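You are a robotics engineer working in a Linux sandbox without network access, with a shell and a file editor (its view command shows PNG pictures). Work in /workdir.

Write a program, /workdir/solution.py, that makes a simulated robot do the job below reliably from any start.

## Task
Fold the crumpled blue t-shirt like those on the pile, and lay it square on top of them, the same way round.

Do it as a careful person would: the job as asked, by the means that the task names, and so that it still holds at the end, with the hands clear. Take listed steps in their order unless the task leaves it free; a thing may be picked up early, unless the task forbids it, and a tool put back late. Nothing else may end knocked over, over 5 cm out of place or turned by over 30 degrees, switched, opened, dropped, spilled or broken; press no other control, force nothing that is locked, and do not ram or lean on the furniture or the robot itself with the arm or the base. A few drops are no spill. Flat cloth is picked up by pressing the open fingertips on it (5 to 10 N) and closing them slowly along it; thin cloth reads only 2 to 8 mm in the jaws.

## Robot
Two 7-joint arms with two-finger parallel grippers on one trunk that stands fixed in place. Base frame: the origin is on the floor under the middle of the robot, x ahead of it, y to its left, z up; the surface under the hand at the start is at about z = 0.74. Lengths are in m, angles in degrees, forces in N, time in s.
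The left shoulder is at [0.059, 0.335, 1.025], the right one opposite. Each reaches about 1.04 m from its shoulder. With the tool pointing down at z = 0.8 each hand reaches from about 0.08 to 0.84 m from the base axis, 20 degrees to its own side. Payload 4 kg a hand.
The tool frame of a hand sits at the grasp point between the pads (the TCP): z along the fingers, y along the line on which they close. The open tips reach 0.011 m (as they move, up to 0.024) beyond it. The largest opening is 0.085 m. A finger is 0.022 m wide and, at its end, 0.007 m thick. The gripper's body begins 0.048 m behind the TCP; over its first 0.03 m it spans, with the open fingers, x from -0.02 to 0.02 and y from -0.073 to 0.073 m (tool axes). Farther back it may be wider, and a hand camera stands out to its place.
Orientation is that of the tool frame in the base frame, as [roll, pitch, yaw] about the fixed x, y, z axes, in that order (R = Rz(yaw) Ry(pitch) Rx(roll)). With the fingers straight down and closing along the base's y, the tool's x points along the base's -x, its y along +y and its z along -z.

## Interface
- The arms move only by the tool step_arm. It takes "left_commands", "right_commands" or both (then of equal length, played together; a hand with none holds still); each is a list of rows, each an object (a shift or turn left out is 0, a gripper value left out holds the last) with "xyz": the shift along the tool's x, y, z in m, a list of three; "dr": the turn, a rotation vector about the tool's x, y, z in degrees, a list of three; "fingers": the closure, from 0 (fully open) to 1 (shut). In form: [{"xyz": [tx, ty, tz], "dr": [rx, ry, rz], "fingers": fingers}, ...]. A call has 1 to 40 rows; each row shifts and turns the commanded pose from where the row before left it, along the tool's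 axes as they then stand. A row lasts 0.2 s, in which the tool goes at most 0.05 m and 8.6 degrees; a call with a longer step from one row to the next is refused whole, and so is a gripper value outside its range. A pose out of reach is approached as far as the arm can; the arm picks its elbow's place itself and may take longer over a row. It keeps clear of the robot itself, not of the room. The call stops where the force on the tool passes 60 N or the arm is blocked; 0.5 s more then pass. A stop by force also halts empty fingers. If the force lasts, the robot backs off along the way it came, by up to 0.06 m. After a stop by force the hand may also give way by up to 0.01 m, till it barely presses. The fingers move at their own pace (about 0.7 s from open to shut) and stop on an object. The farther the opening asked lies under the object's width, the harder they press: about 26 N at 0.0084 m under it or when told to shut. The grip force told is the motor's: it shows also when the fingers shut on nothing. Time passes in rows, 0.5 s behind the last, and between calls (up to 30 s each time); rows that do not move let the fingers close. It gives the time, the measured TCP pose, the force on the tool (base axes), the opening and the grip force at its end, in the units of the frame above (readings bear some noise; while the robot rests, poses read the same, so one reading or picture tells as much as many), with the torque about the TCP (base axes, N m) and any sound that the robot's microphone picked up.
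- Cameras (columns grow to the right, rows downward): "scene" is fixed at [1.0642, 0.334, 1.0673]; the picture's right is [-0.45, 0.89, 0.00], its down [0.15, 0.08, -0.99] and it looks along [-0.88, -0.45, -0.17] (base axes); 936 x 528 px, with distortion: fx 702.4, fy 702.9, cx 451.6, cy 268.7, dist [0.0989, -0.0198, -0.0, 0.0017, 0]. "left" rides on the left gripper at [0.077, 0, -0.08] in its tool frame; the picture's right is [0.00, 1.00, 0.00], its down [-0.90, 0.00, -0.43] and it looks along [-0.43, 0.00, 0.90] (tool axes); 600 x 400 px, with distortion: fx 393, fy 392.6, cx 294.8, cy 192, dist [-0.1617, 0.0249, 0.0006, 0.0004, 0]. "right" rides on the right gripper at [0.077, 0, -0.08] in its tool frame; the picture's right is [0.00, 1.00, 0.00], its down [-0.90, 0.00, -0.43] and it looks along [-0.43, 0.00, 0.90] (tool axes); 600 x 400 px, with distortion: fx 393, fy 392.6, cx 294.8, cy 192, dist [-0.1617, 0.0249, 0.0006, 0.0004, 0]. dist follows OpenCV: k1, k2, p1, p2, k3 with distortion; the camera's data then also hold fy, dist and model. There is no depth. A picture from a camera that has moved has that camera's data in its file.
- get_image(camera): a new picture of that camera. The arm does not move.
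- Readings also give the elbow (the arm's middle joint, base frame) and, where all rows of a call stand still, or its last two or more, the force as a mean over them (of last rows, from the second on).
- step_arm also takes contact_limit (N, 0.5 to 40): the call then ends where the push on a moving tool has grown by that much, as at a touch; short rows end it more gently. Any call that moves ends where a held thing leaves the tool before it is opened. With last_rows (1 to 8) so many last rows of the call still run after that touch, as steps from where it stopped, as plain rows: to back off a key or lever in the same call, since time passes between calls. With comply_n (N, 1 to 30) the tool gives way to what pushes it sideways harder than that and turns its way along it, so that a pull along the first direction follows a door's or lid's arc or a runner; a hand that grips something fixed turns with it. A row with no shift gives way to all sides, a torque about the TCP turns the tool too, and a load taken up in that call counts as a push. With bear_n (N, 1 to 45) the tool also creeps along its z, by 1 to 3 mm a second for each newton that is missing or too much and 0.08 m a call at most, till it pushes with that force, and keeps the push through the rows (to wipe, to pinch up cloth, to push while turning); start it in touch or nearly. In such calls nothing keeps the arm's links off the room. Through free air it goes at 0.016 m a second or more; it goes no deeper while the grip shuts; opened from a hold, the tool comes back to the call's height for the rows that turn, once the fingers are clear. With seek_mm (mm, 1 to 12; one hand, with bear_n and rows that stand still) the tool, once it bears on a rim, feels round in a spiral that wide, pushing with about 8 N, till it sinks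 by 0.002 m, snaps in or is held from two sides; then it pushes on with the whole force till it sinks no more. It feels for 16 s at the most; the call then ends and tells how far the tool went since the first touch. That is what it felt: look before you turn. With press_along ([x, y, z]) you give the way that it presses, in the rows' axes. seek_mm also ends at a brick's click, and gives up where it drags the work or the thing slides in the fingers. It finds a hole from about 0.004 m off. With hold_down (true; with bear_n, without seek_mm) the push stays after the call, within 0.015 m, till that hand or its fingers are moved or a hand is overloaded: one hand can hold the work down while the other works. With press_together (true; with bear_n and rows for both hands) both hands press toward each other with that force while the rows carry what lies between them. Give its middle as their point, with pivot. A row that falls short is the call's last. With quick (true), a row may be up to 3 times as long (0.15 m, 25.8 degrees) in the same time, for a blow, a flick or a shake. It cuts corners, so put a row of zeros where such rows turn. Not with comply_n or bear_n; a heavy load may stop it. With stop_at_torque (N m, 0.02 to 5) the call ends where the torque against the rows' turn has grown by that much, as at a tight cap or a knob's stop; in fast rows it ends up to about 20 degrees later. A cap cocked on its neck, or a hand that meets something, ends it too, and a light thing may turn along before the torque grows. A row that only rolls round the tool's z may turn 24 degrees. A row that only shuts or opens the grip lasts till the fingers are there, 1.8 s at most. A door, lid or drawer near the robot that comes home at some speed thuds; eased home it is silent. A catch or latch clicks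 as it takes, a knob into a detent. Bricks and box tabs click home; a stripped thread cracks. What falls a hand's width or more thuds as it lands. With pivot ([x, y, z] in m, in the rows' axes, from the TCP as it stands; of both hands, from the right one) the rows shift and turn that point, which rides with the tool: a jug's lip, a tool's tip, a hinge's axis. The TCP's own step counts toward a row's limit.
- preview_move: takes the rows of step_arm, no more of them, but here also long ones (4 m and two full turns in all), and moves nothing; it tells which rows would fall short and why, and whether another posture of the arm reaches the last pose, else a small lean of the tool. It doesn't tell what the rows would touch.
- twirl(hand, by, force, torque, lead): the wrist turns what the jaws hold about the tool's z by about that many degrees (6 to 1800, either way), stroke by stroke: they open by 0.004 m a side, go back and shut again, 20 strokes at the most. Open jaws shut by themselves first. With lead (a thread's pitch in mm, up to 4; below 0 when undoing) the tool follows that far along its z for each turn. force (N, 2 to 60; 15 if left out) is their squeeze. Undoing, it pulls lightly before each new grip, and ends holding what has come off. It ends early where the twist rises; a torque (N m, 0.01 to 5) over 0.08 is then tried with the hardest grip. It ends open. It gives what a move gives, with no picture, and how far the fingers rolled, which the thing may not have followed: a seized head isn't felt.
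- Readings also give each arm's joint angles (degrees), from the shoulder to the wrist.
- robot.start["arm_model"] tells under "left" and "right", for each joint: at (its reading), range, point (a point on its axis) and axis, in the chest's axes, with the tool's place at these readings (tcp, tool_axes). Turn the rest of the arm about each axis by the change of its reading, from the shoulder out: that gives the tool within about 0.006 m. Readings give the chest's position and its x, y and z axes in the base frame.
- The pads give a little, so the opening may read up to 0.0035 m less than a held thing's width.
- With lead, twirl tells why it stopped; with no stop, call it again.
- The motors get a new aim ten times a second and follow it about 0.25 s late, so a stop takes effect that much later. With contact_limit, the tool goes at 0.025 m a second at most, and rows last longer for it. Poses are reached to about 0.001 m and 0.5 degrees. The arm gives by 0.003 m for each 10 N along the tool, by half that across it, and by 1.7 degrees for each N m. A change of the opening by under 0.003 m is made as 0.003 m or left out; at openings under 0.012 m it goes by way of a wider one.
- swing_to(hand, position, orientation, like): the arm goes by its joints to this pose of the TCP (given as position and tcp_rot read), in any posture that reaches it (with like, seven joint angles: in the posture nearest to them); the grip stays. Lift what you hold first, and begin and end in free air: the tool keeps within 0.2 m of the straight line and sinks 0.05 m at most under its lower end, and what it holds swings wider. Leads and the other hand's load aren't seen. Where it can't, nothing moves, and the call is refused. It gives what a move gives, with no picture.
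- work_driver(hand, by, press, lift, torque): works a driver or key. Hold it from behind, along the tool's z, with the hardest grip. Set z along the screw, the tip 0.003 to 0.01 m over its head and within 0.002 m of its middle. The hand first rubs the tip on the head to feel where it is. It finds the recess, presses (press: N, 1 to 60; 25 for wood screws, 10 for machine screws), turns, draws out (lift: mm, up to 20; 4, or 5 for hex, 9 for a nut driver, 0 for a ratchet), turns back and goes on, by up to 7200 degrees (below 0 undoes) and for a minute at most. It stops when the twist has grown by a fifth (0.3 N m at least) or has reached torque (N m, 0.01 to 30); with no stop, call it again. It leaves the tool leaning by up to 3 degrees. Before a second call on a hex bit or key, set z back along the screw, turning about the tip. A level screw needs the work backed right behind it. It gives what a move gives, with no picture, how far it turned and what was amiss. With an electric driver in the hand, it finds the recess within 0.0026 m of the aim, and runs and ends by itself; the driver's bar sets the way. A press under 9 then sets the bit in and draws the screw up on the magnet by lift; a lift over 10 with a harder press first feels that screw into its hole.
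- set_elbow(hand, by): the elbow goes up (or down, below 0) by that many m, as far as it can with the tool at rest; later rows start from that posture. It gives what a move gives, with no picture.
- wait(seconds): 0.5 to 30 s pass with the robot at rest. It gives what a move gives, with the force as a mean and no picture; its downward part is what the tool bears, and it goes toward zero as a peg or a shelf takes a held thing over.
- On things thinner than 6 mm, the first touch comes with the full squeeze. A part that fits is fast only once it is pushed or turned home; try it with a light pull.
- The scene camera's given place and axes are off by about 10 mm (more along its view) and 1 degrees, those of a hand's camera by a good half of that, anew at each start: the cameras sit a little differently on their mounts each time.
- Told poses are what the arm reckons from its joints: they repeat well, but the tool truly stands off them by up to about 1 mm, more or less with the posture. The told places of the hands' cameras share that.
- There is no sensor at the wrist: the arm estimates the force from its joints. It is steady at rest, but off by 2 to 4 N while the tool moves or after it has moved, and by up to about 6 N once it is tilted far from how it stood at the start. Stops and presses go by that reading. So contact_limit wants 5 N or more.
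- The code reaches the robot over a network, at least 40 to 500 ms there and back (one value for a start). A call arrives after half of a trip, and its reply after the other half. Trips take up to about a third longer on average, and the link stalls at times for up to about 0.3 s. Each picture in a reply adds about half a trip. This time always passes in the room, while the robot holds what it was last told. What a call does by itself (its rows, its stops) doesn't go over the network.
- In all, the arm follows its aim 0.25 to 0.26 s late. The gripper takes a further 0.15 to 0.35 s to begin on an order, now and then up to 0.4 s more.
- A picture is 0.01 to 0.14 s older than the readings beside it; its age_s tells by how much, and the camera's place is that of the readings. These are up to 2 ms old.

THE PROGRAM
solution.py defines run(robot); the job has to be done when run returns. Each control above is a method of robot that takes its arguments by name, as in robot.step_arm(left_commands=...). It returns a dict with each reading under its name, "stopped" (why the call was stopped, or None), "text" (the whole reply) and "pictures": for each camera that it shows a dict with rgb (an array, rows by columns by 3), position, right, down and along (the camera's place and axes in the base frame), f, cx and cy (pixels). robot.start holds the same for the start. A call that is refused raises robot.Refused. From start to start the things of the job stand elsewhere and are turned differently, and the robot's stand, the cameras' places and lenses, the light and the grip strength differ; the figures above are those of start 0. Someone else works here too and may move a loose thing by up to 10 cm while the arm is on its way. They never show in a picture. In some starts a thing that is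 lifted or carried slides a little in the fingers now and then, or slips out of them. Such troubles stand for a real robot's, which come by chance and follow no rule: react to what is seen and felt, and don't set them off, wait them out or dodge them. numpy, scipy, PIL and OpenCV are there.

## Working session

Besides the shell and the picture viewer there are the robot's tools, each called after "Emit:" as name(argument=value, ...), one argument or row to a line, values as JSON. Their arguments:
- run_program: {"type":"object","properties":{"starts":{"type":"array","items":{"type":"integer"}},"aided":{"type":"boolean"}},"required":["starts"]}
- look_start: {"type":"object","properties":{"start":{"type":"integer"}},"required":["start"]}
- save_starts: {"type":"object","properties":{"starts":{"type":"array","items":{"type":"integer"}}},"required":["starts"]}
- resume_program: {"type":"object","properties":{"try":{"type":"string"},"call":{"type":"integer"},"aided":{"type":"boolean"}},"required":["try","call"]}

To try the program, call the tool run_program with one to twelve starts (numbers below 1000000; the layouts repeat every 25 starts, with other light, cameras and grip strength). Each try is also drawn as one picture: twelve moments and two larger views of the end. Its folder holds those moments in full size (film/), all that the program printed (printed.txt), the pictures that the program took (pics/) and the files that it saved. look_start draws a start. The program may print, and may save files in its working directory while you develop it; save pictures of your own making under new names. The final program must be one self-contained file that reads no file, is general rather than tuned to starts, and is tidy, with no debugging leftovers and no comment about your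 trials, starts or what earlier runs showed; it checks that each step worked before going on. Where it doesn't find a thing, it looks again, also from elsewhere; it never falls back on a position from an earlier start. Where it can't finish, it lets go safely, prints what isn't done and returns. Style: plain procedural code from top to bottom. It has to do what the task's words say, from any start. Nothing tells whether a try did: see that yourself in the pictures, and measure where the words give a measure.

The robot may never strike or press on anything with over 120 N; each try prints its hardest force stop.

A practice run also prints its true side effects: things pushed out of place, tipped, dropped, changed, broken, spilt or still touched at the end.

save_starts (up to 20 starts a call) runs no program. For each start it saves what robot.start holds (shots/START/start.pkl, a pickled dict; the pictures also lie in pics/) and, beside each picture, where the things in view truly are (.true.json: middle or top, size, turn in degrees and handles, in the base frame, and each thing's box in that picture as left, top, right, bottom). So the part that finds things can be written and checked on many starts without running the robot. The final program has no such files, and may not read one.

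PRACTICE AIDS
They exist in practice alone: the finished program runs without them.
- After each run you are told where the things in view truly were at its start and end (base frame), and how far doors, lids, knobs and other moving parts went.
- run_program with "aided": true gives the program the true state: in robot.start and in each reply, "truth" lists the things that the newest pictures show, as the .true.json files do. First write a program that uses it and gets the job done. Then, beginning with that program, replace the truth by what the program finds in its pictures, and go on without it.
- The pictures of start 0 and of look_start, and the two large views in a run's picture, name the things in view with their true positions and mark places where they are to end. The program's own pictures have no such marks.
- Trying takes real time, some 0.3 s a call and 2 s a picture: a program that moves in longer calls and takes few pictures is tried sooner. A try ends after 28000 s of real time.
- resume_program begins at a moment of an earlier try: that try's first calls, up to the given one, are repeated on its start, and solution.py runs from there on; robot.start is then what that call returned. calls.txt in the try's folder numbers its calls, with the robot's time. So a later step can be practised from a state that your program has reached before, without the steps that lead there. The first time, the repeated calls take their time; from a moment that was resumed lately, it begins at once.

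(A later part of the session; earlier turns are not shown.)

```bash
cd /workdir; cat dev/crop.py; cat dev/mont.py; for s in 445 426 487 485 517 515 532 564 591; do echo "=== $s"; grep -v '^   #' runs/024_start$s/log.txt | grep -v "^  truth\|choose_lane\|^  view" | cut -c1-200; done
```

```text
import sys, cv2, numpy as np
# crop.py out cols scale x0 x1 y0 y1 files... (x,y in base frame; 'a' = auto around blue)
out, cols, sc = sys.argv[1], int(sys.argv[2]), float(sys.argv[3])
x0,x1,y0,y1 = map(float, sys.argv[4:8])
ims=[]
for f in sys.argv[8:]:
    dy=0
    if '@' in f: f,dy=f.split('@'); dy=float(dy)
    im=cv2.imread(f)
    r0,r1=int((1.2-x1)/.002),int((1.2-x0)/.002); c0,c1=int((1.25-y1-dy)/.002),int((1.25-y0-dy)/.002)
    im=cv2.copyMakeBorder(im,300,300,300,300,cv2.BORDER_CONSTANT)[r0+300:r0+300+int((x1-x0)/.002),c0+300:c0+300+int((y1-y0)/.002)]
    im=cv2.resize(im,None,fx=sc,fy=sc,interpolation=cv2.INTER_CUBIC)
    im=np.clip(im.astype(float)*1.35,0,255).astype(np.uint8)
    cv2.putText(im,f.replace('runs/','').replace('start','').replace('.png','')[:34],(3,13),0,0.42,(255,255,255),1)
    ims.append(im)
while len(ims)%cols: ims.append(np.zeros_like(ims[0]))
cv2.imwrite(out,np.vstack([np.hstack(ims[i:i+cols]) for i in range(0,len(ims),cols)]))
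import sys, cv2, numpy as np, os
def mont(files, out, cols=3, w=600):
    ims=[]
    for f in files:
        im=cv2.imread(f); h=int(im.shape[0]*w/im.shape[1]); im=cv2.resize(im,(w,h),interpolation=cv2.INTER_AREA)
        cv2.putText(im,'/'.join(f.split('/')[-3:])[-34:],(4,14),0,0.45,(0,255,255),1)
        ims.append(im)
    H=max(i.shape[0] for i in ims)
    ims=[cv2.copyMakeBorder(i,0,H-i.shape[0],0,0,cv2.BORDER_CONSTANT) for i in ims]
    while len(ims)%cols: ims.append(np.zeros_like(ims[0]))
    cv2.imwrite(out,np.vstack([np.hstack(ims[i:i+cols]) for i in range(0,len(ims),cols)]))
if __name__=='__main__':
    mont(sys.argv[4:],sys.argv[1],int(sys.argv[2]),int(sys.argv[3]))
=== 445
tune {'hem': 0.08, 'wipe': 0.04, 'half_wipe': 0.0, 'half': 0.085, 'inset': 0.035, 'taut': 0.0, 'over': 0.012, 'sink': 0.0, 'moves': 5}
> survey t=0 call 0
< logo_height 0.789
< pile_outline {frame: [0.436, -0.739, 0.821], length: 0.357, width: 0.278, top: 0.789, logo: (-0.007, -0.000)}
< survey ({front: 0.202, back: 0.966, right: -1.148, left: 0.246}, {frame: [0.436, -0.739, 0.821], length: 0.357, width: 0.278, top: 0.789, logo: (-0.007, -0.000)})
< shift_for_lane 0.000
> slide_pile t=27 call 14 0.000
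< hem_frame None
< find_collar None
> take_two_tips t=40 call 17
> pinch t=45 call 18 {left: ([0.325, -0.373], -20)} [0.473, -0.339] 0.400
> pinch t=64 call 23 {right: ([0.385, -0.19], 10)} [0.402, 0.271] 0.400
> lay_out t=72 call 25 0.450 -0.490 0.760
< lay_out [0.263, -0.367]
< hem_frame [0.039, -0.0, 0.382]
> pinch t=93 call 32 {left: ([0.692, 0.212], 0), right: ([0.703, -0.205], 0)} [0.467, 0.001]
Setback: a hand did not get to its place.
> let_go t=97 call 33
> slide_pile t=99 call 34 0.000
< hem_frame [0.039, -0.001, 0.471]
> pinch t=102 call 37 {left: ([0.693, 0.212], 0), right: ([0.703, -0.205], 0)} [0.468, 0.001]
Setback: a hand did not get to its place.
> let_go t=106 call 38
> slide_pile t=108 call 39 0.000
< hem_frame [0.037, -0.004, 0.788]
> pinch t=111 call 42 {left: ([0.692, 0.213], 0), right: ([0.704, -0.206], 0)} [0.467, 0.001]
Setback: a hand did not get to its place.
> let_go t=116 call 43
> slide_pile t=118 call 44 0.000
< hem_frame [0.037, -0.001, 0.489]
> pinch t=121 call 47 {left: ([0.691, 0.211], 0), right: ([0.705, -0.205], 0)} [0.467, 0.001]
Setback: a hand did not get to its place.
> let_go t=126 call 48
> slide_pile t=128 call 49 0.000
< hem_frame [0.037, -0.003, 0.654]
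> pinch t=132 call 52 {left: ([0.692, 0.213], 0), right: ([0.704, -0.205], 0)} [0.467, 0.001]
Setback: a hand did not get to its place.
> let_go t=136 call 53
> slide_pile t=138 call 54 0.000
< hem_frame [0.037, -0.003, 0.702]
> pinch t=142 call 57 {left: ([0.692, 0.213], 0), right: ([0.704, -0.205], 0)} [0.467, 0.001]
Setback: a hand did not get to its place.
> let_go t=146 call 58
> slide_pile t=148 call 59 0.000
< hem_frame [0.037, -0.002, 0.592]
> pinch t=151 call 62 {left: ([0.693, 0.212], 0), right: ([0.704, -0.205], 0)} [0.467, 0.001]
Setback: a hand did not get to its place.
> let_go t=156 call 63
> slide_pile t=157 call 64 0.000
The job is not done: a hand did not get to its place.
mounts {left: [-2.021, 0.112, -7.826, 5.932, -3.222, 0.478], right: [-4.461, -5.746, -7.397, 4.541, 6.49, -12.887]}
=== 426
tune {'hem': 0.08, 'wipe': 0.04, 'half_wipe': 0.0, 'half': 0.085, 'inset': 0.035, 'taut': 0.0, 'over': 0.012, 'sink': 0.0, 'moves': 5}
> survey t=0 call 0
< logo_height 0.794
< pile_outline {frame: [0.485, -0.19, 0.981], length: 0.353, width: 0.276, top: 0.794, logo: (-0.007, 0.000)}
< survey ({front: 0.248, back: 1.014, right: -0.600, left: 0.802}, {frame: [0.485, -0.19, 0.981], length: 0.353, width: 0.276, top: 0.794, logo: (-0.007, 0.000)})
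< shift_for_lane 0.000
> slide_pile t=32 call 14 0.000
< hem_frame None
< find_collar None
> take_two_tips t=46 call 17
> pinch t=50 call 18 {left: ([0.424, 0.195], -20)} [0.557, 0.274] 0.400
> pinch t=72 call 23 {right: ([0.489, 0.205], 10)} [0.448, 0.67] 0.400
> lay_out t=80 call 25 0.450 -0.490 0.760
< lay_out [0.307, 0.038]
< hem_frame [0.087, 0.385, -0.21]
> pinch t=103 call 32 {left: ([0.735, 0.581], 0), right: ([0.749, 0.175], 0)} [0.523, 0.378]
> lay_out t=117 call 34 0.640 0.665 0.472
< lay_out [0.824, -0.007]
< hem_frame [0.255, 0.381, -16.66]
< unflatness 0.033
> pinch t=138 call 41 {left: ([0.942, 0.383], 0), right: ([0.823, 0.011], 0)} [0.595, 0.279]
> lay_out t=152 call 43 0.640 0.665 0.472
< lay_out [0.832, 0.003]
< hem_frame [0.259, 0.414, -19.068]
< unflatness 0.035
> pinch t=174 call 50 {left: ([0.937, 0.394], 0), right: ([0.838, 0.032], 0)} [0.593, 0.291]
> lay_out t=187 call 52 0.640 0.665 0.472
< lay_out [0.834, 0.012]
< hem_frame [0.27, 0.403, -19.057]
< find_collar [0.272, 0.361, -17.613]
> pinch t=209 call 59 {left: ([0.446, 0.573], 0), right: ([0.854, 0.036], 0)} [0.6, 0.28] 0.400
> lay_out t=223 call 61 0.450 -0.490 0.760
< lay_out [0.307, 0.009]
Setback: the shirt does not lie flat.
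> let_go t=238 call 65
> slide_pile t=240 call 66 0.000
The job is not done: the shirt does not lie flat.
mounts {left: [5.959, 20.258, 8.086, 0.562, -3.51, 3.287], right: [4.244, 7.664, 4.715, -3.239, -0.821, -1.83]}
=== 487
tune {'hem': 0.08, 'wipe': 0.04, 'half_wipe': 0.04, 'half': 0.085, 'inset': 0.035, 'taut': 0.0, 'over': 0.012, 'sink': 0.0, 'moves': 5}
> survey t=0 call 0
< logo_height 0.792
< pile_outline {frame: [0.435, -0.539, 0.963], length: 0.356, width: 0.276, top: 0.792, logo: (-0.006, 0.000)}
< survey ({front: 0.200, back: 0.964, right: -0.950, left: 0.448}, {frame: [0.435, -0.539, 0.963], length: 0.356, width: 0.276, top: 0.792, logo: (-0.006, 0.000)})
< shift_for_lane 0.000
> slide_pile t=31 call 14 0.000
< hem_frame None
< find_collar None
> take_two_tips t=42 call 17
> pinch t=48 call 18 {left: ([0.318, -0.211], -20)} [0.462, -0.161] 0.400
> pinch t=68 call 23 {right: ([0.348, -0.198], 10)} [0.4, 0.291] 0.400
> lay_out t=76 call 25 0.450 -0.490 0.760
< lay_out [0.261, -0.32]
< hem_frame [0.037, 0.018, 0.121]
> pinch t=98 call 32 {left: ([0.693, 0.224], 0), right: ([0.713, -0.195], 0)} [0.487, 0.017]
> lay_out t=108 call 34 0.640 0.665 0.472
< lay_out [0.907, -0.219]
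< hem_frame [0.262, 0.02, -1.77]
< unflatness 0.032
> pinch t=130 call 41 {left: ([0.917, 0.211], 0), right: ([0.912, -0.211], 0)} [0.619, 0.005]
> lay_out t=141 call 43 0.640 0.665 0.472
< lay_out [0.902, -0.205]
< hem_frame [0.238, 0.011, -0.884]
< unflatness 0.033
> pinch t=163 call 50 {left: ([0.905, 0.205], 0), right: ([0.909, -0.196], 0)} [0.601, 0.004]
> lay_out t=173 call 52 0.640 0.665 0.472
< lay_out [0.901, -0.209]
< hem_frame [0.244, 0.007, -0.864]
< find_collar [0.266, 0.001, -1.528]
> pinch t=196 call 59 {left: ([0.375, 0.274], 0), right: ([0.368, -0.271], 0)} [0.597, -0.001] 0.400
> lay_out t=206 call 61 0.450 -0.490 0.760
< lay_out [0.262, -0.275]
Setback: the shirt does not lie flat.
> let_go t=221 call 65
> slide_pile t=222 call 66 0.000
The job is not done: the shirt does not lie flat.
mounts {left: [12.196, -3.217, 4.101, 6.101, -2.263, -0.018], right: [11.435, -2.074, 4.379, 4.061, 6.792, -2.056]}
=== 485
tune {'hem': 0.08, 'wipe': 0.04, 'half_wipe': 0.04, 'half': 0.085, 'inset': 0.035, 'taut': 0.0, 'over': 0.012, 'sink': 0.0, 'moves': 5}
> survey t=0 call 0
< logo_height 0.793
< pile_outline {frame: [0.436, 0.059, 0.794], length: 0.354, width: 0.274, top: 0.793, logo: (-0.006, 0.001)}
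< survey ({front: 0.200, back: 0.962, right: -0.350, left: 1.046}, {frame: [0.436, 0.059, 0.794], length: 0.354, width: 0.274, top: 0.793, logo: (-0.006, 0.001)})
< shift_for_lane -0.250
> slide_pile t=26 call 11 -0.250
< pile_outline {frame: [0.436, 0.059, 0.796], length: 0.354, width: 0.274, top: 0.793, logo: (-0.006, 0.001)}
< pile_outline {frame: [0.436, -0.202, 0.69], length: 0.354, width: 0.278, top: 0.793, logo: (-0.006, 0.002)}
< hem_frame None
< find_collar None
> take_two_tips t=56 call 22
> pinch t=62 call 23 {left: ([0.392, 0.446], -20)} [0.545, 0.461] 0.400
> pinch t=81 call 28 {right: ([0.4, 0.278], 10)} [0.4, 0.669] 0.400
> lay_out t=91 call 30 0.450 -0.490 0.760
< lay_out [0.26, 0.006]
< hem_frame None
< find_collar [0.601, 0.587, 228.576]
> pinch t=116 call 37 {left: ([0.278, 0.704], 0), right: ([0.688, 0.224], 0)} [0.455, 0.389] 0.400
> lay_out t=129 call 39 0.450 -0.490 0.760
< lay_out [0.263, 0.037]
< hem_frame [0.049, 0.408, 0.278]
> pinch t=147 call 46 {left: ([0.707, 0.619], 0), right: ([0.699, 0.208], 0)} [0.476, 0.404]
> lay_out t=160 call 48 0.640 0.665 0.472
< lay_out [0.787, -0.012]
< hem_frame [0.213, 0.359, -15.032]
< unflatness 0.014
> fold_sleeve t=182 call 55 left
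> pinch t=182 call 55 {left: ([0.426, 0.573], -15.032)} [0.552, 0.269]
> fold_sleeve t=203 call 62 right
> pinch t=203 call 62 {right: ([0.292, 0.075], -15.032)} [0.552, 0.269]
> fold_hem_corner t=221 call 72 left
> pinch t=221 call 72 {left: ([0.894, 0.322], 0)} [0.571, 0.254]
> fold_hem_corner t=238 call 77 right
> pinch t=238 call 77 {right: ([0.785, 0.016], 0)} [0.571, 0.254]
  edges [[0.132, 0.134, 0.137, 0.138, 0.136, 0.131, 0.128, 0.12, 0.109], [0.143, 0.145, 0.144, 0.139, 0.13, 0.121, 0.112, 0.102, 0.093]] len [0.695, 0.69, 0.688]
> fold_in_half t=263 call 85
> pinch t=263 call 85 {left: ([0.879, 0.274], 0), right: ([0.837, 0.116], 0)} [0.54, 0.272]
< shift_for_reach 0.000
> slide_pile t=283 call 89 -0.261
< pile_outline {frame: [0.437, -0.202, 0.222], length: 0.354, width: 0.280, top: 0.793, logo: (-0.007, 0.002)}
  edges [[0.137, 0.14, 0.142, 0.144, 0.147], [0.136, 0.141, 0.144, 0.145, 0.146]] len [0.377, 0.374, 0.363]
< find_fold ([0.573, 0.26, -14.283], 0.294)
> lay_on_pile t=292 call 95 0.294
> pinch t=292 call 95 {left: ([0.581, 0.374], 75.717), right: ([0.526, 0.157], -104.283)} [0.379, 0.31] 0.200 12
< misfit_on_pile (0.025, 0.013, 1.344)
Setback: the shirt does not lie square on the pile.
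> let_go t=329 call 104
> slide_pile t=334 call 105 0.000
< pile_outline {frame: [0.44, -0.202, -2.188], length: 0.391, width: 0.313, top: 0.793, logo: (0.019, 0.000)}
< pile_outline {frame: [0.439, -0.2, -2.731], length: 0.393, width: 0.313, top: 0.793, logo: (0.018, 0.002)}
< pile_outline {frame: [0.441, -0.204, -1.922], length: 0.390, width: 0.315, top: 0.793, logo: (0.021, -0.001)}
< pile_outline {frame: [0.439, -0.202, -3.153], length: 0.392, width: 0.317, top: 0.793, logo: (0.018, -0.002)}
< pile_outline {frame: [0.441, -0.201, -2.501], length: 0.389, width: 0.311, top: 0.793, logo: (0.021, 0.002)}
> let_go t=351 call 120
The pile may not be back in its place: the pile is not to be seen.
The job is not done: the shirt does not lie square on the pile.
mounts {left: [-7.683, -0.59, -2.473, -2.815, 2.459, 1.941], right: [3.274, -8.727, -2.681, 4.972, -3.965, -4.58]}
=== 517
tune {'hem': 0.06, 'wipe': 0.04, 'half_wipe': 0.0, 'half': 0.085, 'inset': 0.035, 'taut': 0.0, 'over': 0.03, 'sink': 0.03, 'moves': 5}
> survey t=0 call 0
< logo_height 0.791
< pile_outline {frame: [0.486, -0.29, 1.297], length: 0.356, width: 0.276, top: 0.791, logo: (-0.006, 0.001)}
< survey ({front: 0.250, back: 1.012, right: -0.698, left: 0.696}, {frame: [0.486, -0.29, 1.297], length: 0.356, width: 0.276, top: 0.791, logo: (-0.006, 0.001)})
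< shift_for_lane 0.000
> slide_pile t=34 call 14 0.000
< hem_frame None
< find_collar None
> take_two_tips t=48 call 17
> pinch t=54 call 18 {left: ([0.363, 0.095], -20)} [0.514, 0.125] 0.400
> pinch t=73 call 23 {right: ([0.571, 0.106], 10)} [0.45, 0.54] 0.400
> lay_out t=81 call 25 0.450 -0.490 0.760
< lay_out [0.31, -0.1]
< hem_frame None
< find_collar [0.648, 0.487, 227.779]
> pinch t=105 call 32 {left: ([0.287, 0.609], 0), right: ([0.764, 0.13], 0)} [0.497, 0.287] 0.400
> lay_out t=118 call 34 0.450 -0.490 0.760
< lay_out [0.315, -0.086]
< hem_frame [0.1, 0.284, -0.823]
> pinch t=137 call 41 {left: ([0.76, 0.478], 0), right: ([0.76, 0.088], 0)} [0.522, 0.276]
> lay_out t=151 call 43 0.640 0.665 0.472
< lay_out [0.88, -0.052]
< hem_frame [0.257, 0.255, -8.702]
< unflatness 0.008
> fold_sleeve t=175 call 50 left
> pinch t=175 call 50 {left: ([0.445, 0.488], -8.702)} [0.604, 0.202]
> fold_sleeve t=198 call 57 right
> pinch t=198 call 57 {right: ([0.366, -0.025], -8.702)} [0.604, 0.202]
> fold_hem_corner t=221 call 67 left
> pinch t=221 call 67 {left: ([0.943, 0.302], 0)} [0.629, 0.194]
> fold_hem_corner t=240 call 72 right
> pinch t=240 call 72 {right: ([0.846, -0.013], 0)} [0.629, 0.194]
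  edges [[0.131, 0.133, 0.137, 0.14, 0.135, 0.131, 0.126, 0.119, 0.108], [0.136, 0.135, 0.137, 0.139, 0.136, 0.129, 0.119, 0.113, 0.108]] len [0.693, 0.688, 0.687]
> fold_in_half t=266 call 80
> pinch t=266 call 80 {left: ([0.926, 0.243], 0), right: ([0.899, 0.068], 0)} [0.6, 0.203]
< shift_for_reach 0.000
> slide_pile t=288 call 84 0.000
< pile_outline {frame: [0.487, -0.29, 1.201], length: 0.356, width: 0.276, top: 0.791, logo: (-0.007, 0.000)}
  edges [[0.132, 0.134, 0.137, 0.141, 0.142], [0.133, 0.134, 0.139, 0.141, 0.143]] len [0.354, 0.351, 0.339]
< find_fold ([0.605, 0.205, -7.521], 0.285)
> lay_on_pile t=298 call 90 0.285
> pinch t=298 call 90 {left: ([0.6, 0.315], 82.479), right: ([0.571, 0.101], -97.521)} [0.407, 0.232] 0.200 12
< misfit_on_pile (0.021, 0.013, 0.171)
Setback: the shirt does not lie square on the pile.
> let_go t=336 call 99
> slide_pile t=341 call 100 0.000
The job is not done: the shirt does not lie square on the pile.
mounts {left: [7.263, 0.966, -3.903, -6.459, 5.315, 3.686], right: [5.327, -7.246, 1.99, 4.02, -5.052, -12.996]}
=== 515
tune {'hem': 0.06, 'wipe': 0.04, 'half_wipe': 0.0, 'half': 0.085, 'inset': 0.035, 'taut': 0.0, 'over': 0.03, 'sink': 0.03, 'moves': 5}
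> survey t=0 call 0
< logo_height 0.792
< pile_outline {frame: [0.585, -0.69, 0.945], length: 0.353, width: 0.274, top: 0.792, logo: (-0.007, 0.001)}
< survey ({front: 0.350, back: 1.038, right: -1.100, left: 0.294}, {frame: [0.585, -0.69, 0.945], length: 0.353, width: 0.274, top: 0.792, logo: (-0.007, 0.001)})
< shift_for_lane 0.000
> slide_pile t=26 call 11 0.000
< hem_frame None
< find_collar None
> take_two_tips t=37 call 14
> pinch t=43 call 15 {left: ([0.448, -0.392], -20)} [0.571, -0.302] 0.400
> pinch t=62 call 20 {right: ([0.507, -0.138], 10)} [0.55, 0.29] 0.400
> lay_out t=70 call 22 0.450 -0.490 0.760
< lay_out [0.412, -0.335]
< hem_frame [0.199, -0.007, 4.107]
> pinch t=93 call 29 {left: ([0.842, 0.231], 0), right: ([0.876, -0.165], 0)} [0.624, 0.019]
> lay_out t=105 call 31 0.640 0.665 0.472
< lay_out [0.985, -0.208]
< hem_frame [0.321, 0.014, -0.92]
< unflatness 0.009
> fold_sleeve t=125 call 38 left
> pinch t=125 call 38 {left: ([0.475, 0.272], -0.920)} [0.674, 0.007]
> fold_sleeve t=145 call 45 right
> pinch t=145 call 45 {right: ([0.467, -0.248], -0.920)} [0.674, 0.007]
> fold_hem_corner t=168 call 55 left
> pinch t=168 call 55 {left: ([0.963, 0.202], 0)} [0.702, 0.007]
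> fold_hem_corner t=186 call 60 right
> pinch t=186 call 60 {right: ([0.966, -0.191], 0)} [0.702, 0.007]
  edges [[0.137, 0.138, 0.14, 0.143, 0.14, 0.139, 0.136, 0.131, 0.126], [0.135, 0.136, 0.137, 0.136, 0.132, 0.129, 0.122, 0.113, 0.104]] len [0.7, 0.691, 0.692]
> fold_in_half t=211 call 68
> pinch t=211 call 68 {left: ([0.99, 0.11], 0), right: ([0.986, -0.08], 0)} [0.668, 0.013]
< shift_for_reach 0.298
> slide_pile t=232 call 72 0.298
< pile_outline {frame: [0.585, -0.69, 1.028], length: 0.353, width: 0.274, top: 0.792, logo: (-0.007, 0.001)}
< pile_outline {frame: [0.586, -0.386, 1.316], length: 0.354, width: 0.272, top: 0.792, logo: (-0.006, 0.001)}
< pile_outline {frame: [0.586, -0.386, 1.295], length: 0.354, width: 0.272, top: 0.792, logo: (-0.006, 0.001)}
  edges [[0.136, 0.136, 0.138, 0.141, 0.141], [0.134, 0.138, 0.14, 0.141, 0.139]] len [0.341, 0.351, 0.349]
< find_fold ([0.669, 0.013, -0.137], 0.282)
> lay_on_pile t=259 call 86 0.282
> pinch t=259 call 86 {left: ([0.649, 0.119], 89.863), right: ([0.648, -0.093], -90.137)} [0.469, 0.014] 0.200 12
< misfit_on_pile (0.026, 0.013, 1.566)
Setback: the shirt does not lie square on the pile.
> let_go t=290 call 95
> slide_pile t=295 call 96 0.000
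< pile_outline {frame: [0.574, -0.392, -1.97], length: 0.383, width: 0.300, top: 0.792, logo: (0.009, -0.005)}
< pile_outline {frame: [0.572, -0.7, -4.394], length: 0.382, width: 0.309, top: 0.792, logo: (0.010, -0.008)}
< pile_outline None
< pile_outline {frame: [0.574, -0.698, -4.502], length: 0.378, width: 0.317, top: 0.792, logo: (0.012, -0.013)}
< pile_outline None
< pile_outline {frame: [0.573, -0.699, -4.671], length: 0.378, width: 0.301, top: 0.792, logo: (0.013, -0.004)}
The job is not done: the shirt does not lie square on the pile.
mounts {left: [2.569, 6.54, 2.842, -2.498, 3.287, 8.504], right: [-3.395, 8.159, 6.772, 1.554, 0.361, -0.918]}
=== 532
tune {'hem': 0.08, 'wipe': 0.04, 'half_wipe': 0.0, 'half': 0.085, 'inset': 0.035, 'taut': 0.0, 'over': 0.03, 'sink': 0.03, 'moves': 5}
> survey t=0 call 0
< logo_height 0.792
< pile_outline {frame: [0.536, -0.64, 0.941], length: 0.354, width: 0.276, top: 0.792, logo: (-0.006, 0.000)}
< survey ({front: 0.302, back: 1.062, right: -1.048, left: 0.346}, {frame: [0.536, -0.64, 0.941], length: 0.354, width: 0.276, top: 0.792, logo: (-0.006, 0.000)})
< shift_for_lane 0.000
> slide_pile t=30 call 14 0.000
< hem_frame None
< find_collar None
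> take_two_tips t=42 call 17
> pinch t=47 call 18 {left: ([0.49, -0.319], -20)} [0.627, -0.247] 0.400
> pinch t=69 call 23 {right: ([0.546, -0.177], 10)} [0.502, 0.28] 0.400
> lay_out t=79 call 25 0.450 -0.490 0.760
< lay_out [0.363, -0.362]
< hem_frame [0.134, 0.023, -1.917]
> pinch t=102 call 32 {left: ([0.787, 0.195], 0), right: ([0.804, -0.2], 0)} [0.562, 0.007]
> lay_out t=112 call 34 0.640 0.665 0.472
< lay_out [0.965, -0.219]
< hem_frame [0.306, 0.011, -1.757]
< unflatness 0.012
> fold_sleeve t=133 call 41 left
> pinch t=133 call 41 {left: ([0.464, 0.258], -1.757)} [0.653, -0.002]
> fold_sleeve t=150 call 48 right
> pinch t=150 call 48 {right: ([0.448, -0.262], -1.757)} [0.653, -0.002]
> fold_hem_corner t=168 call 58 left
> pinch t=168 call 58 {left: ([0.949, 0.189], 0)} [0.683, 0.002]
> fold_hem_corner t=190 call 63 right
> pinch t=190 call 63 {right: ([0.946, -0.208], 0)} [0.683, 0.002]
  edges [[0.14, 0.14, 0.143, 0.147, 0.149, 0.149, 0.149, 0.143, 0.137], [0.13, 0.134, 0.138, 0.14, 0.142, 0.14, 0.133, 0.125, 0.111]] len [0.695, 0.684, 0.683]
> fold_in_half t=215 call 71
> pinch t=215 call 71 {left: ([0.969, 0.109], 0), right: ([0.962, -0.103], 0)} [0.653, 0.005]
< shift_for_reach 0.196
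> slide_pile t=232 call 75 0.196
< pile_outline {frame: [0.536, -0.64, 0.954], length: 0.355, width: 0.276, top: 0.792, logo: (-0.006, 0.000)}
< pile_outline {frame: [0.534, -0.441, 2.156], length: 0.355, width: 0.276, top: 0.792, logo: (-0.006, 0.000)}
< pile_outline {frame: [0.534, -0.44, 2.06], length: 0.355, width: 0.276, top: 0.792, logo: (-0.006, 0.000)}
  edges [[0.135, 0.138, 0.142, 0.145, 0.149], [0.136, 0.137, 0.14, 0.146, 0.148]] len [0.351, 0.354, 0.346]
< find_fold ([0.657, 0.002, -2.242], 0.293)
> lay_on_pile t=255 call 89 0.293
> pinch t=255 call 89 {left: ([0.642, 0.114], 87.758), right: ([0.633, -0.108], -92.242)} [0.458, 0.01] 0.200 12
< misfit_on_pile (0.024, 0.016, 1.900)
Setback: the shirt does not lie square on the pile.
> let_go t=289 call 98
> slide_pile t=293 call 99 0.000
< pile_outline {frame: [0.536, -0.448, 0.653], length: 0.390, width: 0.306, top: 0.792, logo: (0.008, -0.008)}
< pile_outline {frame: [0.534, -0.447, 0.327], length: 0.393, width: 0.310, top: 0.792, logo: (0.006, -0.005)}
< pile_outline {frame: [0.537, -0.448, 1.146], length: 0.389, width: 0.308, top: 0.792, logo: (0.011, -0.012)}
< pile_outline {frame: [0.535, -0.448, 0.201], length: 0.394, width: 0.308, top: 0.792, logo: (0.006, -0.012)}
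< pile_outline {frame: [0.538, -0.447, 0.582], length: 0.390, width: 0.308, top: 0.792, logo: (0.010, -0.005)}
> let_go t=308 call 114
The pile may not be back in its place: the pile is not to be seen.
The job is not done: the shirt does not lie square on the pile.
mounts {left: [-2.435, 11.304, 4.728, -2.1, 2.779, 8.054], right: [-12.615, -3.932, 4.646, 3.804, 1.315, 0.214]}
=== 564
tune {'hem': 0.06, 'wipe': 0.04, 'half_wipe': 0.04, 'half': 0.085, 'inset': 0.035, 'taut': 0.0, 'over': 0.03, 'sink': 0.03, 'moves': 5}
> survey t=0 call 0
< logo_height 0.792
< pile_outline {frame: [0.484, -0.089, 0.979], length: 0.354, width: 0.274, top: 0.792, logo: (-0.006, 0.001)}
< survey ({front: 0.250, back: 1.008, right: -0.498, left: 0.896}, {frame: [0.484, -0.089, 0.979], length: 0.354, width: 0.274, top: 0.792, logo: (-0.006, 0.001)})
< shift_for_lane -0.250
> slide_pile t=25 call 11 -0.250
< pile_outline {frame: [0.484, -0.089, 0.894], length: 0.354, width: 0.274, top: 0.792, logo: (-0.006, 0.001)}
< pile_outline {frame: [0.486, -0.348, 1.205], length: 0.354, width: 0.278, top: 0.792, logo: (-0.007, 0.002)}
< hem_frame None
< find_collar None
> take_two_tips t=55 call 22
> pinch t=61 call 23 {left: ([0.459, 0.21], -20)} [0.555, 0.332] 0.400
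> pinch t=83 call 28 {right: ([0.335, 0.098], 10)} [0.45, 0.491] 0.400
> lay_out t=95 call 30 0.450 -0.490 0.760
< lay_out [0.312, -0.128]
< hem_frame None
< find_collar [0.618, 0.334, 209.539]
> pinch t=120 call 37 {left: ([0.316, 0.547], 0), right: ([0.651, -0.041], 0)} [0.456, 0.178] 0.400
> lay_out t=133 call 39 0.450 -0.490 0.760
< lay_out [0.31, -0.138]
< hem_frame [0.058, 0.204, -1.487]
> pinch t=151 call 46 {left: ([0.76, 0.362], 0), right: ([0.703, -0.018], 0)} [0.511, 0.196]
> lay_out t=165 call 48 0.640 0.665 0.472
< lay_out [0.879, -0.107]
< hem_frame [0.24, 0.136, -2.698]
< unflatness 0.049
> pinch t=186 call 55 {left: ([0.95, 0.317], 0), right: ([0.885, -0.099], 0)} [0.617, 0.124]
> lay_out t=200 call 57 0.640 0.665 0.472
< lay_out [0.88, -0.096]
< hem_frame [0.235, 0.124, -1.005]
< unflatness 0.058
> pinch t=221 call 64 {left: ([0.934, 0.321], 0), right: ([0.882, -0.083], 0)} [0.612, 0.125]
> lay_out t=234 call 66 0.640 0.665 0.472
< lay_out [0.882, -0.087]
Setback: the shirt does not lie flat.
> let_go t=251 call 70
> slide_pile t=253 call 71 0.000
< pile_outline {frame: [0.485, -0.348, 1.253], length: 0.354, width: 0.280, top: 0.792, logo: (-0.006, 0.002)}
< pile_outline None
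< pile_outline None
< pile_outline None
< pile_outline None
< pile_outline None
> let_go t=290 call 91
The pile may not be back in its place: the pile is not to be seen.
The job is not done: the shirt does not lie flat.
mounts {left: [-1.862, -3.806, -0.347, 3.863, 0.709, 0.088], right: [-1.92, -1.826, -2.11, 2.256, -4.149, 9.324]}
=== 591
tune {'hem': 0.08, 'wipe': 0.04, 'half_wipe': 0.04, 'half': 0.085, 'inset': 0.035, 'taut': 0.0, 'over': 0.03, 'sink': 0.03, 'moves': 5}
> survey t=0 call 0
< logo_height 0.792
< pile_outline {frame: [0.584, -0.291, 0.541], length: 0.354, width: 0.274, top: 0.792, logo: (-0.006, 0.000)}
< survey ({front: 0.348, back: 1.024, right: -0.702, left: 0.698}, {frame: [0.584, -0.291, 0.541], length: 0.354, width: 0.274, top: 0.792, logo: (-0.006, 0.000)})
< shift_for_lane -0.250
> slide_pile t=25 call 11 -0.250
< pile_outline {frame: [0.584, -0.291, 0.572], length: 0.354, width: 0.274, top: 0.792, logo: (-0.006, 0.000)}
< pile_outline {frame: [0.587, -0.552, 0.887], length: 0.356, width: 0.278, top: 0.792, logo: (-0.007, 0.002)}
< hem_frame None
< find_collar None
> take_two_tips t=53 call 22
> pinch t=58 call 23 {left: ([0.501, -0.005], -20)} [0.591, 0.123] 0.400
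> pinch t=76 call 28 {right: ([0.537, -0.155], 10)} [0.548, 0.289] 0.400
> lay_out t=87 call 30 0.450 -0.490 0.760
< lay_out [0.408, -0.364]
< hem_frame None
< find_collar [0.742, 0.214, 221.186]
> pinch t=108 call 37 {left: ([0.4, 0.371], 0), right: ([0.827, -0.157], 0)} [0.588, 0.033] 0.400
> lay_out t=118 call 39 0.450 -0.490 0.760
< lay_out [0.407, -0.348]
< hem_frame [0.19, 0.041, -4.532]
> pinch t=136 call 46 {left: ([0.868, 0.19], 0), right: ([0.825, -0.211], 0)} [0.617, 0.007]
> lay_out t=148 call 48 0.640 0.665 0.472
< lay_out [0.98, -0.222]
< hem_frame [0.319, -0.049, 4.434]
< unflatness 0.013
> fold_sleeve t=170 call 55 left
> pinch t=170 call 55 {left: ([0.446, 0.247], 4.434)} [0.678, -0.017]
> fold_sleeve t=190 call 62 right
> pinch t=190 call 62 {right: ([0.488, -0.287], 4.434)} [0.678, -0.017]
> fold_hem_corner t=207 call 72 left
> pinch t=207 call 72 {left: ([0.957, 0.196], 0)} [0.708, -0.025]
> fold_hem_corner t=227 call 77 right
> pinch t=227 call 77 {right: ([0.97, -0.206], 0)} [0.708, -0.025]
  edges [[0.129, 0.133, 0.138, 0.142, 0.146, 0.146, 0.143, 0.137, 0.122], [0.13, 0.13, 0.136, 0.135, 0.132, 0.13, 0.127, 0.12, 0.107]] len [0.695, 0.686, 0.697]
> fold_in_half t=251 call 85
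> pinch t=251 call 85 {left: ([0.98, 0.104], 0), right: ([0.995, -0.084], 0)} [0.674, -0.016]
< shift_for_reach 0.163
> slide_pile t=269 call 89 -0.098
< pile_outline {frame: [0.588, -0.552, 0.907], length: 0.354, width: 0.276, top: 0.792, logo: (-0.008, 0.002)}
< pile_outline {frame: [0.585, -0.385, 1.587], length: 0.354, width: 0.274, top: 0.792, logo: (-0.006, 0.001)}
< pile_outline {frame: [0.585, -0.385, 1.57], length: 0.354, width: 0.274, top: 0.792, logo: (-0.006, 0.001)}
  edges [[0.127, 0.138, 0.143, 0.145, 0.141], [0.133, 0.134, 0.139, 0.143, 0.143]] len [0.355, 0.36, 0.36]
< find_fold ([0.676, -0.013, 5.636], 0.285)
> lay_on_pile t=293 call 103 0.285
> pinch t=293 call 103 {left: ([0.646, 0.092], 95.636), right: ([0.667, -0.122], -84.364)} [0.477, -0.032] 0.200 12
< misfit_on_pile (0.018, 0.021, 0.850)
Setback: the shirt does not lie square on the pile.
> let_go t=324 call 112
> slide_pile t=327 call 113 0.000
< pile_outline {frame: [0.576, -0.387, 1.642], length: 0.371, width: 0.302, top: 0.792, logo: (-0.003, -0.003)}
< pile_outline {frame: [0.578, -0.295, 0.589], length: 0.370, width: 0.304, top: 0.792, logo: (-0.003, -0.004)}
The job is not done: the shirt does not lie square on the pile.
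mounts {left: [-4.823, -5.135, 18.419, 1.396, -2.569, -3.671], right: [7.778, -9.58, 8.812, 0.362, 0.301, -4.847]}
```

```bash
cd /workdir; python3 dev/crop.py dev/m.png 4 1.6 0.28 0.8 -0.7 -0.2 runs/024_start400/o_075_pile_outline.png runs/024_start400/o_087_misfit_on_pile.png runs/024_start455/o_095_misfit_on_pile.png@0.05 runs/024_start556/o_090_misfit_on_pile.png@0.1 runs/024_start485/o_104_misfit_on_pile.png@0.24 runs/024_start517/o_099_misfit_on_pile.png@0.15 runs/024_start515/o_095_misfit_on_pile.png@0.05 runs/024_start532/o_098_misfit_on_pile.png runs/024_start591/o_112_misfit_on_pile.png@0.05; grep -A0 "truth" runs/024_start400/log.txt | head -3 | cut -c1-600
```

```text
  truth [('works ', [0.534, -0.022, 0.771], None, None, [[0.629, -0.133, 0.766], [0.608, 0.108, 0.742], [0.377, 0.01, 0.745], [0.368, -0.079, 0.745]], 0.843, [0.544, 0.011, 0.742])]
--
  truth [('works ', [0.508, 0.072, 0.754], None, None, [[0.665, 0.21, 0.757], [0.35, 0.204, 0.742], [0.342, -0.045, 0.75], [0.64, -0.069, 0.768]], 0.803, [0.333, 0.08, 0.742])]
```

View /workdir/dev/m.png

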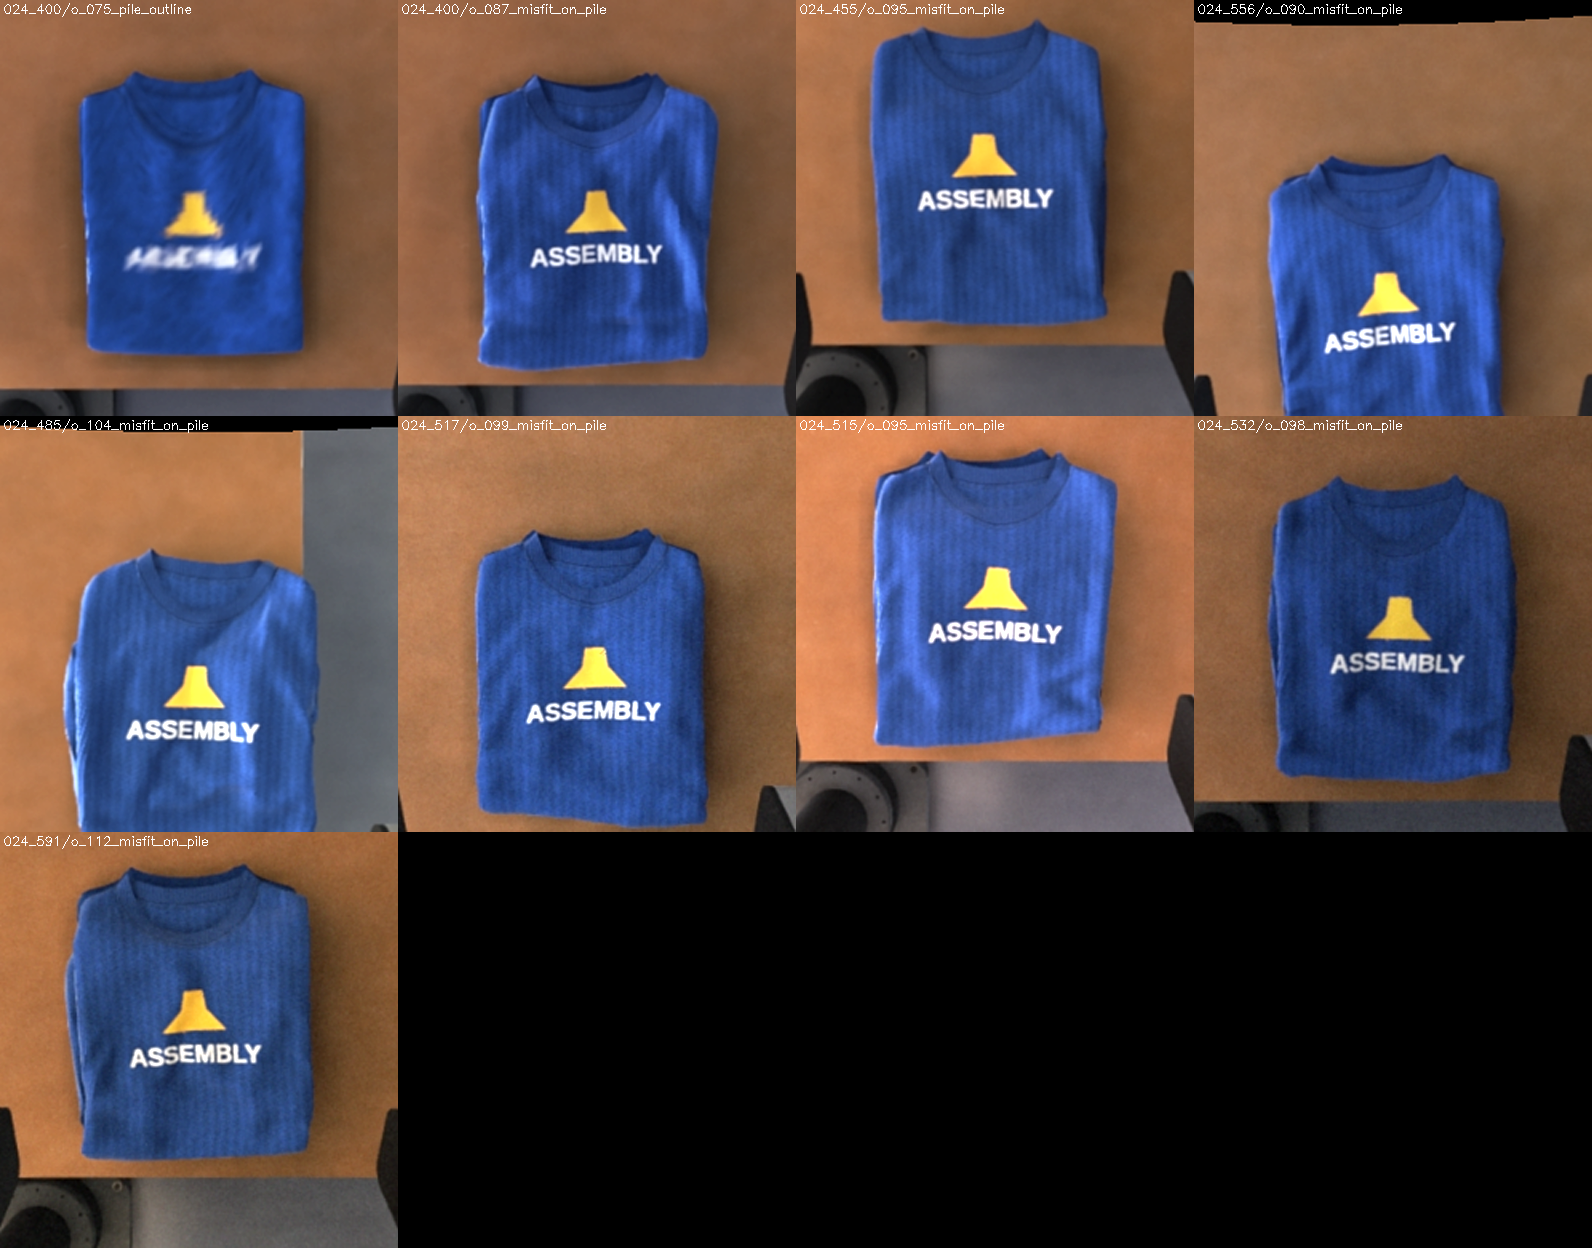

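```bash
cd /workdir; python3 dev/crop.py dev/m.png 4 0.85 0.1 1.1 -0.45 0.45 runs/024_start445/o_032_spread_shirt.png runs/024_start426/o_032_spread_shirt.png@0.35 runs/024_start426/o_041_spread_shirt.png@0.3 runs/024_start426/o_050_spread_shirt.png@0.3 runs/024_start426/o_059_spread_shirt.png@0.3 runs/024_start487/o_032_spread_shirt.png runs/024_start487/o_041_spread_shirt.png runs/024_start487/o_050_spread_shirt.png runs/024_start487/o_059_spread_shirt.png runs/024_start564/o_046_spread_shirt.png@0.15 runs/024_start564/o_055_spread_shirt.png@0.15 runs/024_start564/o_064_spread_shirt.png@0.15; grep -A6 "pinch t=93" runs/024_start445/log.txt | cut -c1-420
```

```text
> pinch t=93 call 32 {left: ([0.692, 0.212], 0), right: ([0.703, -0.205], 0)} [0.467, 0.001]
   #33 step_ t=97.3 dt=4.4 real=6 l p[0.694, 0.213, 0.813][1, 1, 2] F[0, 0, 0] w0.0433 q[6, 56, -11, 55, 12, 68, -18] r p[0.703, -0.205, 0.782][0, 0, 0] F[-1, -1, -2] w0.0433 q[-4, 67, -44, 51, 42, 74, -30] ['stops so far: 1, the hardest at 82 N', 'stopped in row 14 (left hand): the force on the tool passed its limit at 82 N (the readings are from after the stop); the commanded pose is now the me']
Setback: a hand did not get to its place.
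> let_go t=97 call 33
   #34 step_ t=99.0 dt=1.7 real=2 l p[0.694, 0.213, 0.916][0, 1, 1] F[0, 0, -2] w0.0344 q[6, 52, -12, 45, 10, 82, -16] r p[0.702, -0.206, 0.881][0, 0, 0] F[0, -1, 0] w0.0340 q[-2, 61, -46, 43, 39, 86, -27] ['stops so far: 1, the hardest at 82 N']
> slide_pile t=99 call 34 0.000
   #35 step_ t=102.1 dt=3.1 real=3 l p[0.471, 0.129, 1.339][0, 34, 0] F[-1, 0, -1] w0.0853 q[27, 5, -17, 51, 24, 96, -35] r p[0.472, -0.168, 1.34][0, 34, 0] F[1, 0, 1] w0.0853 q[-14, 5, -59, 53, 27, 95, -33] ['stops so far: 1, the hardest at 82 N']
```

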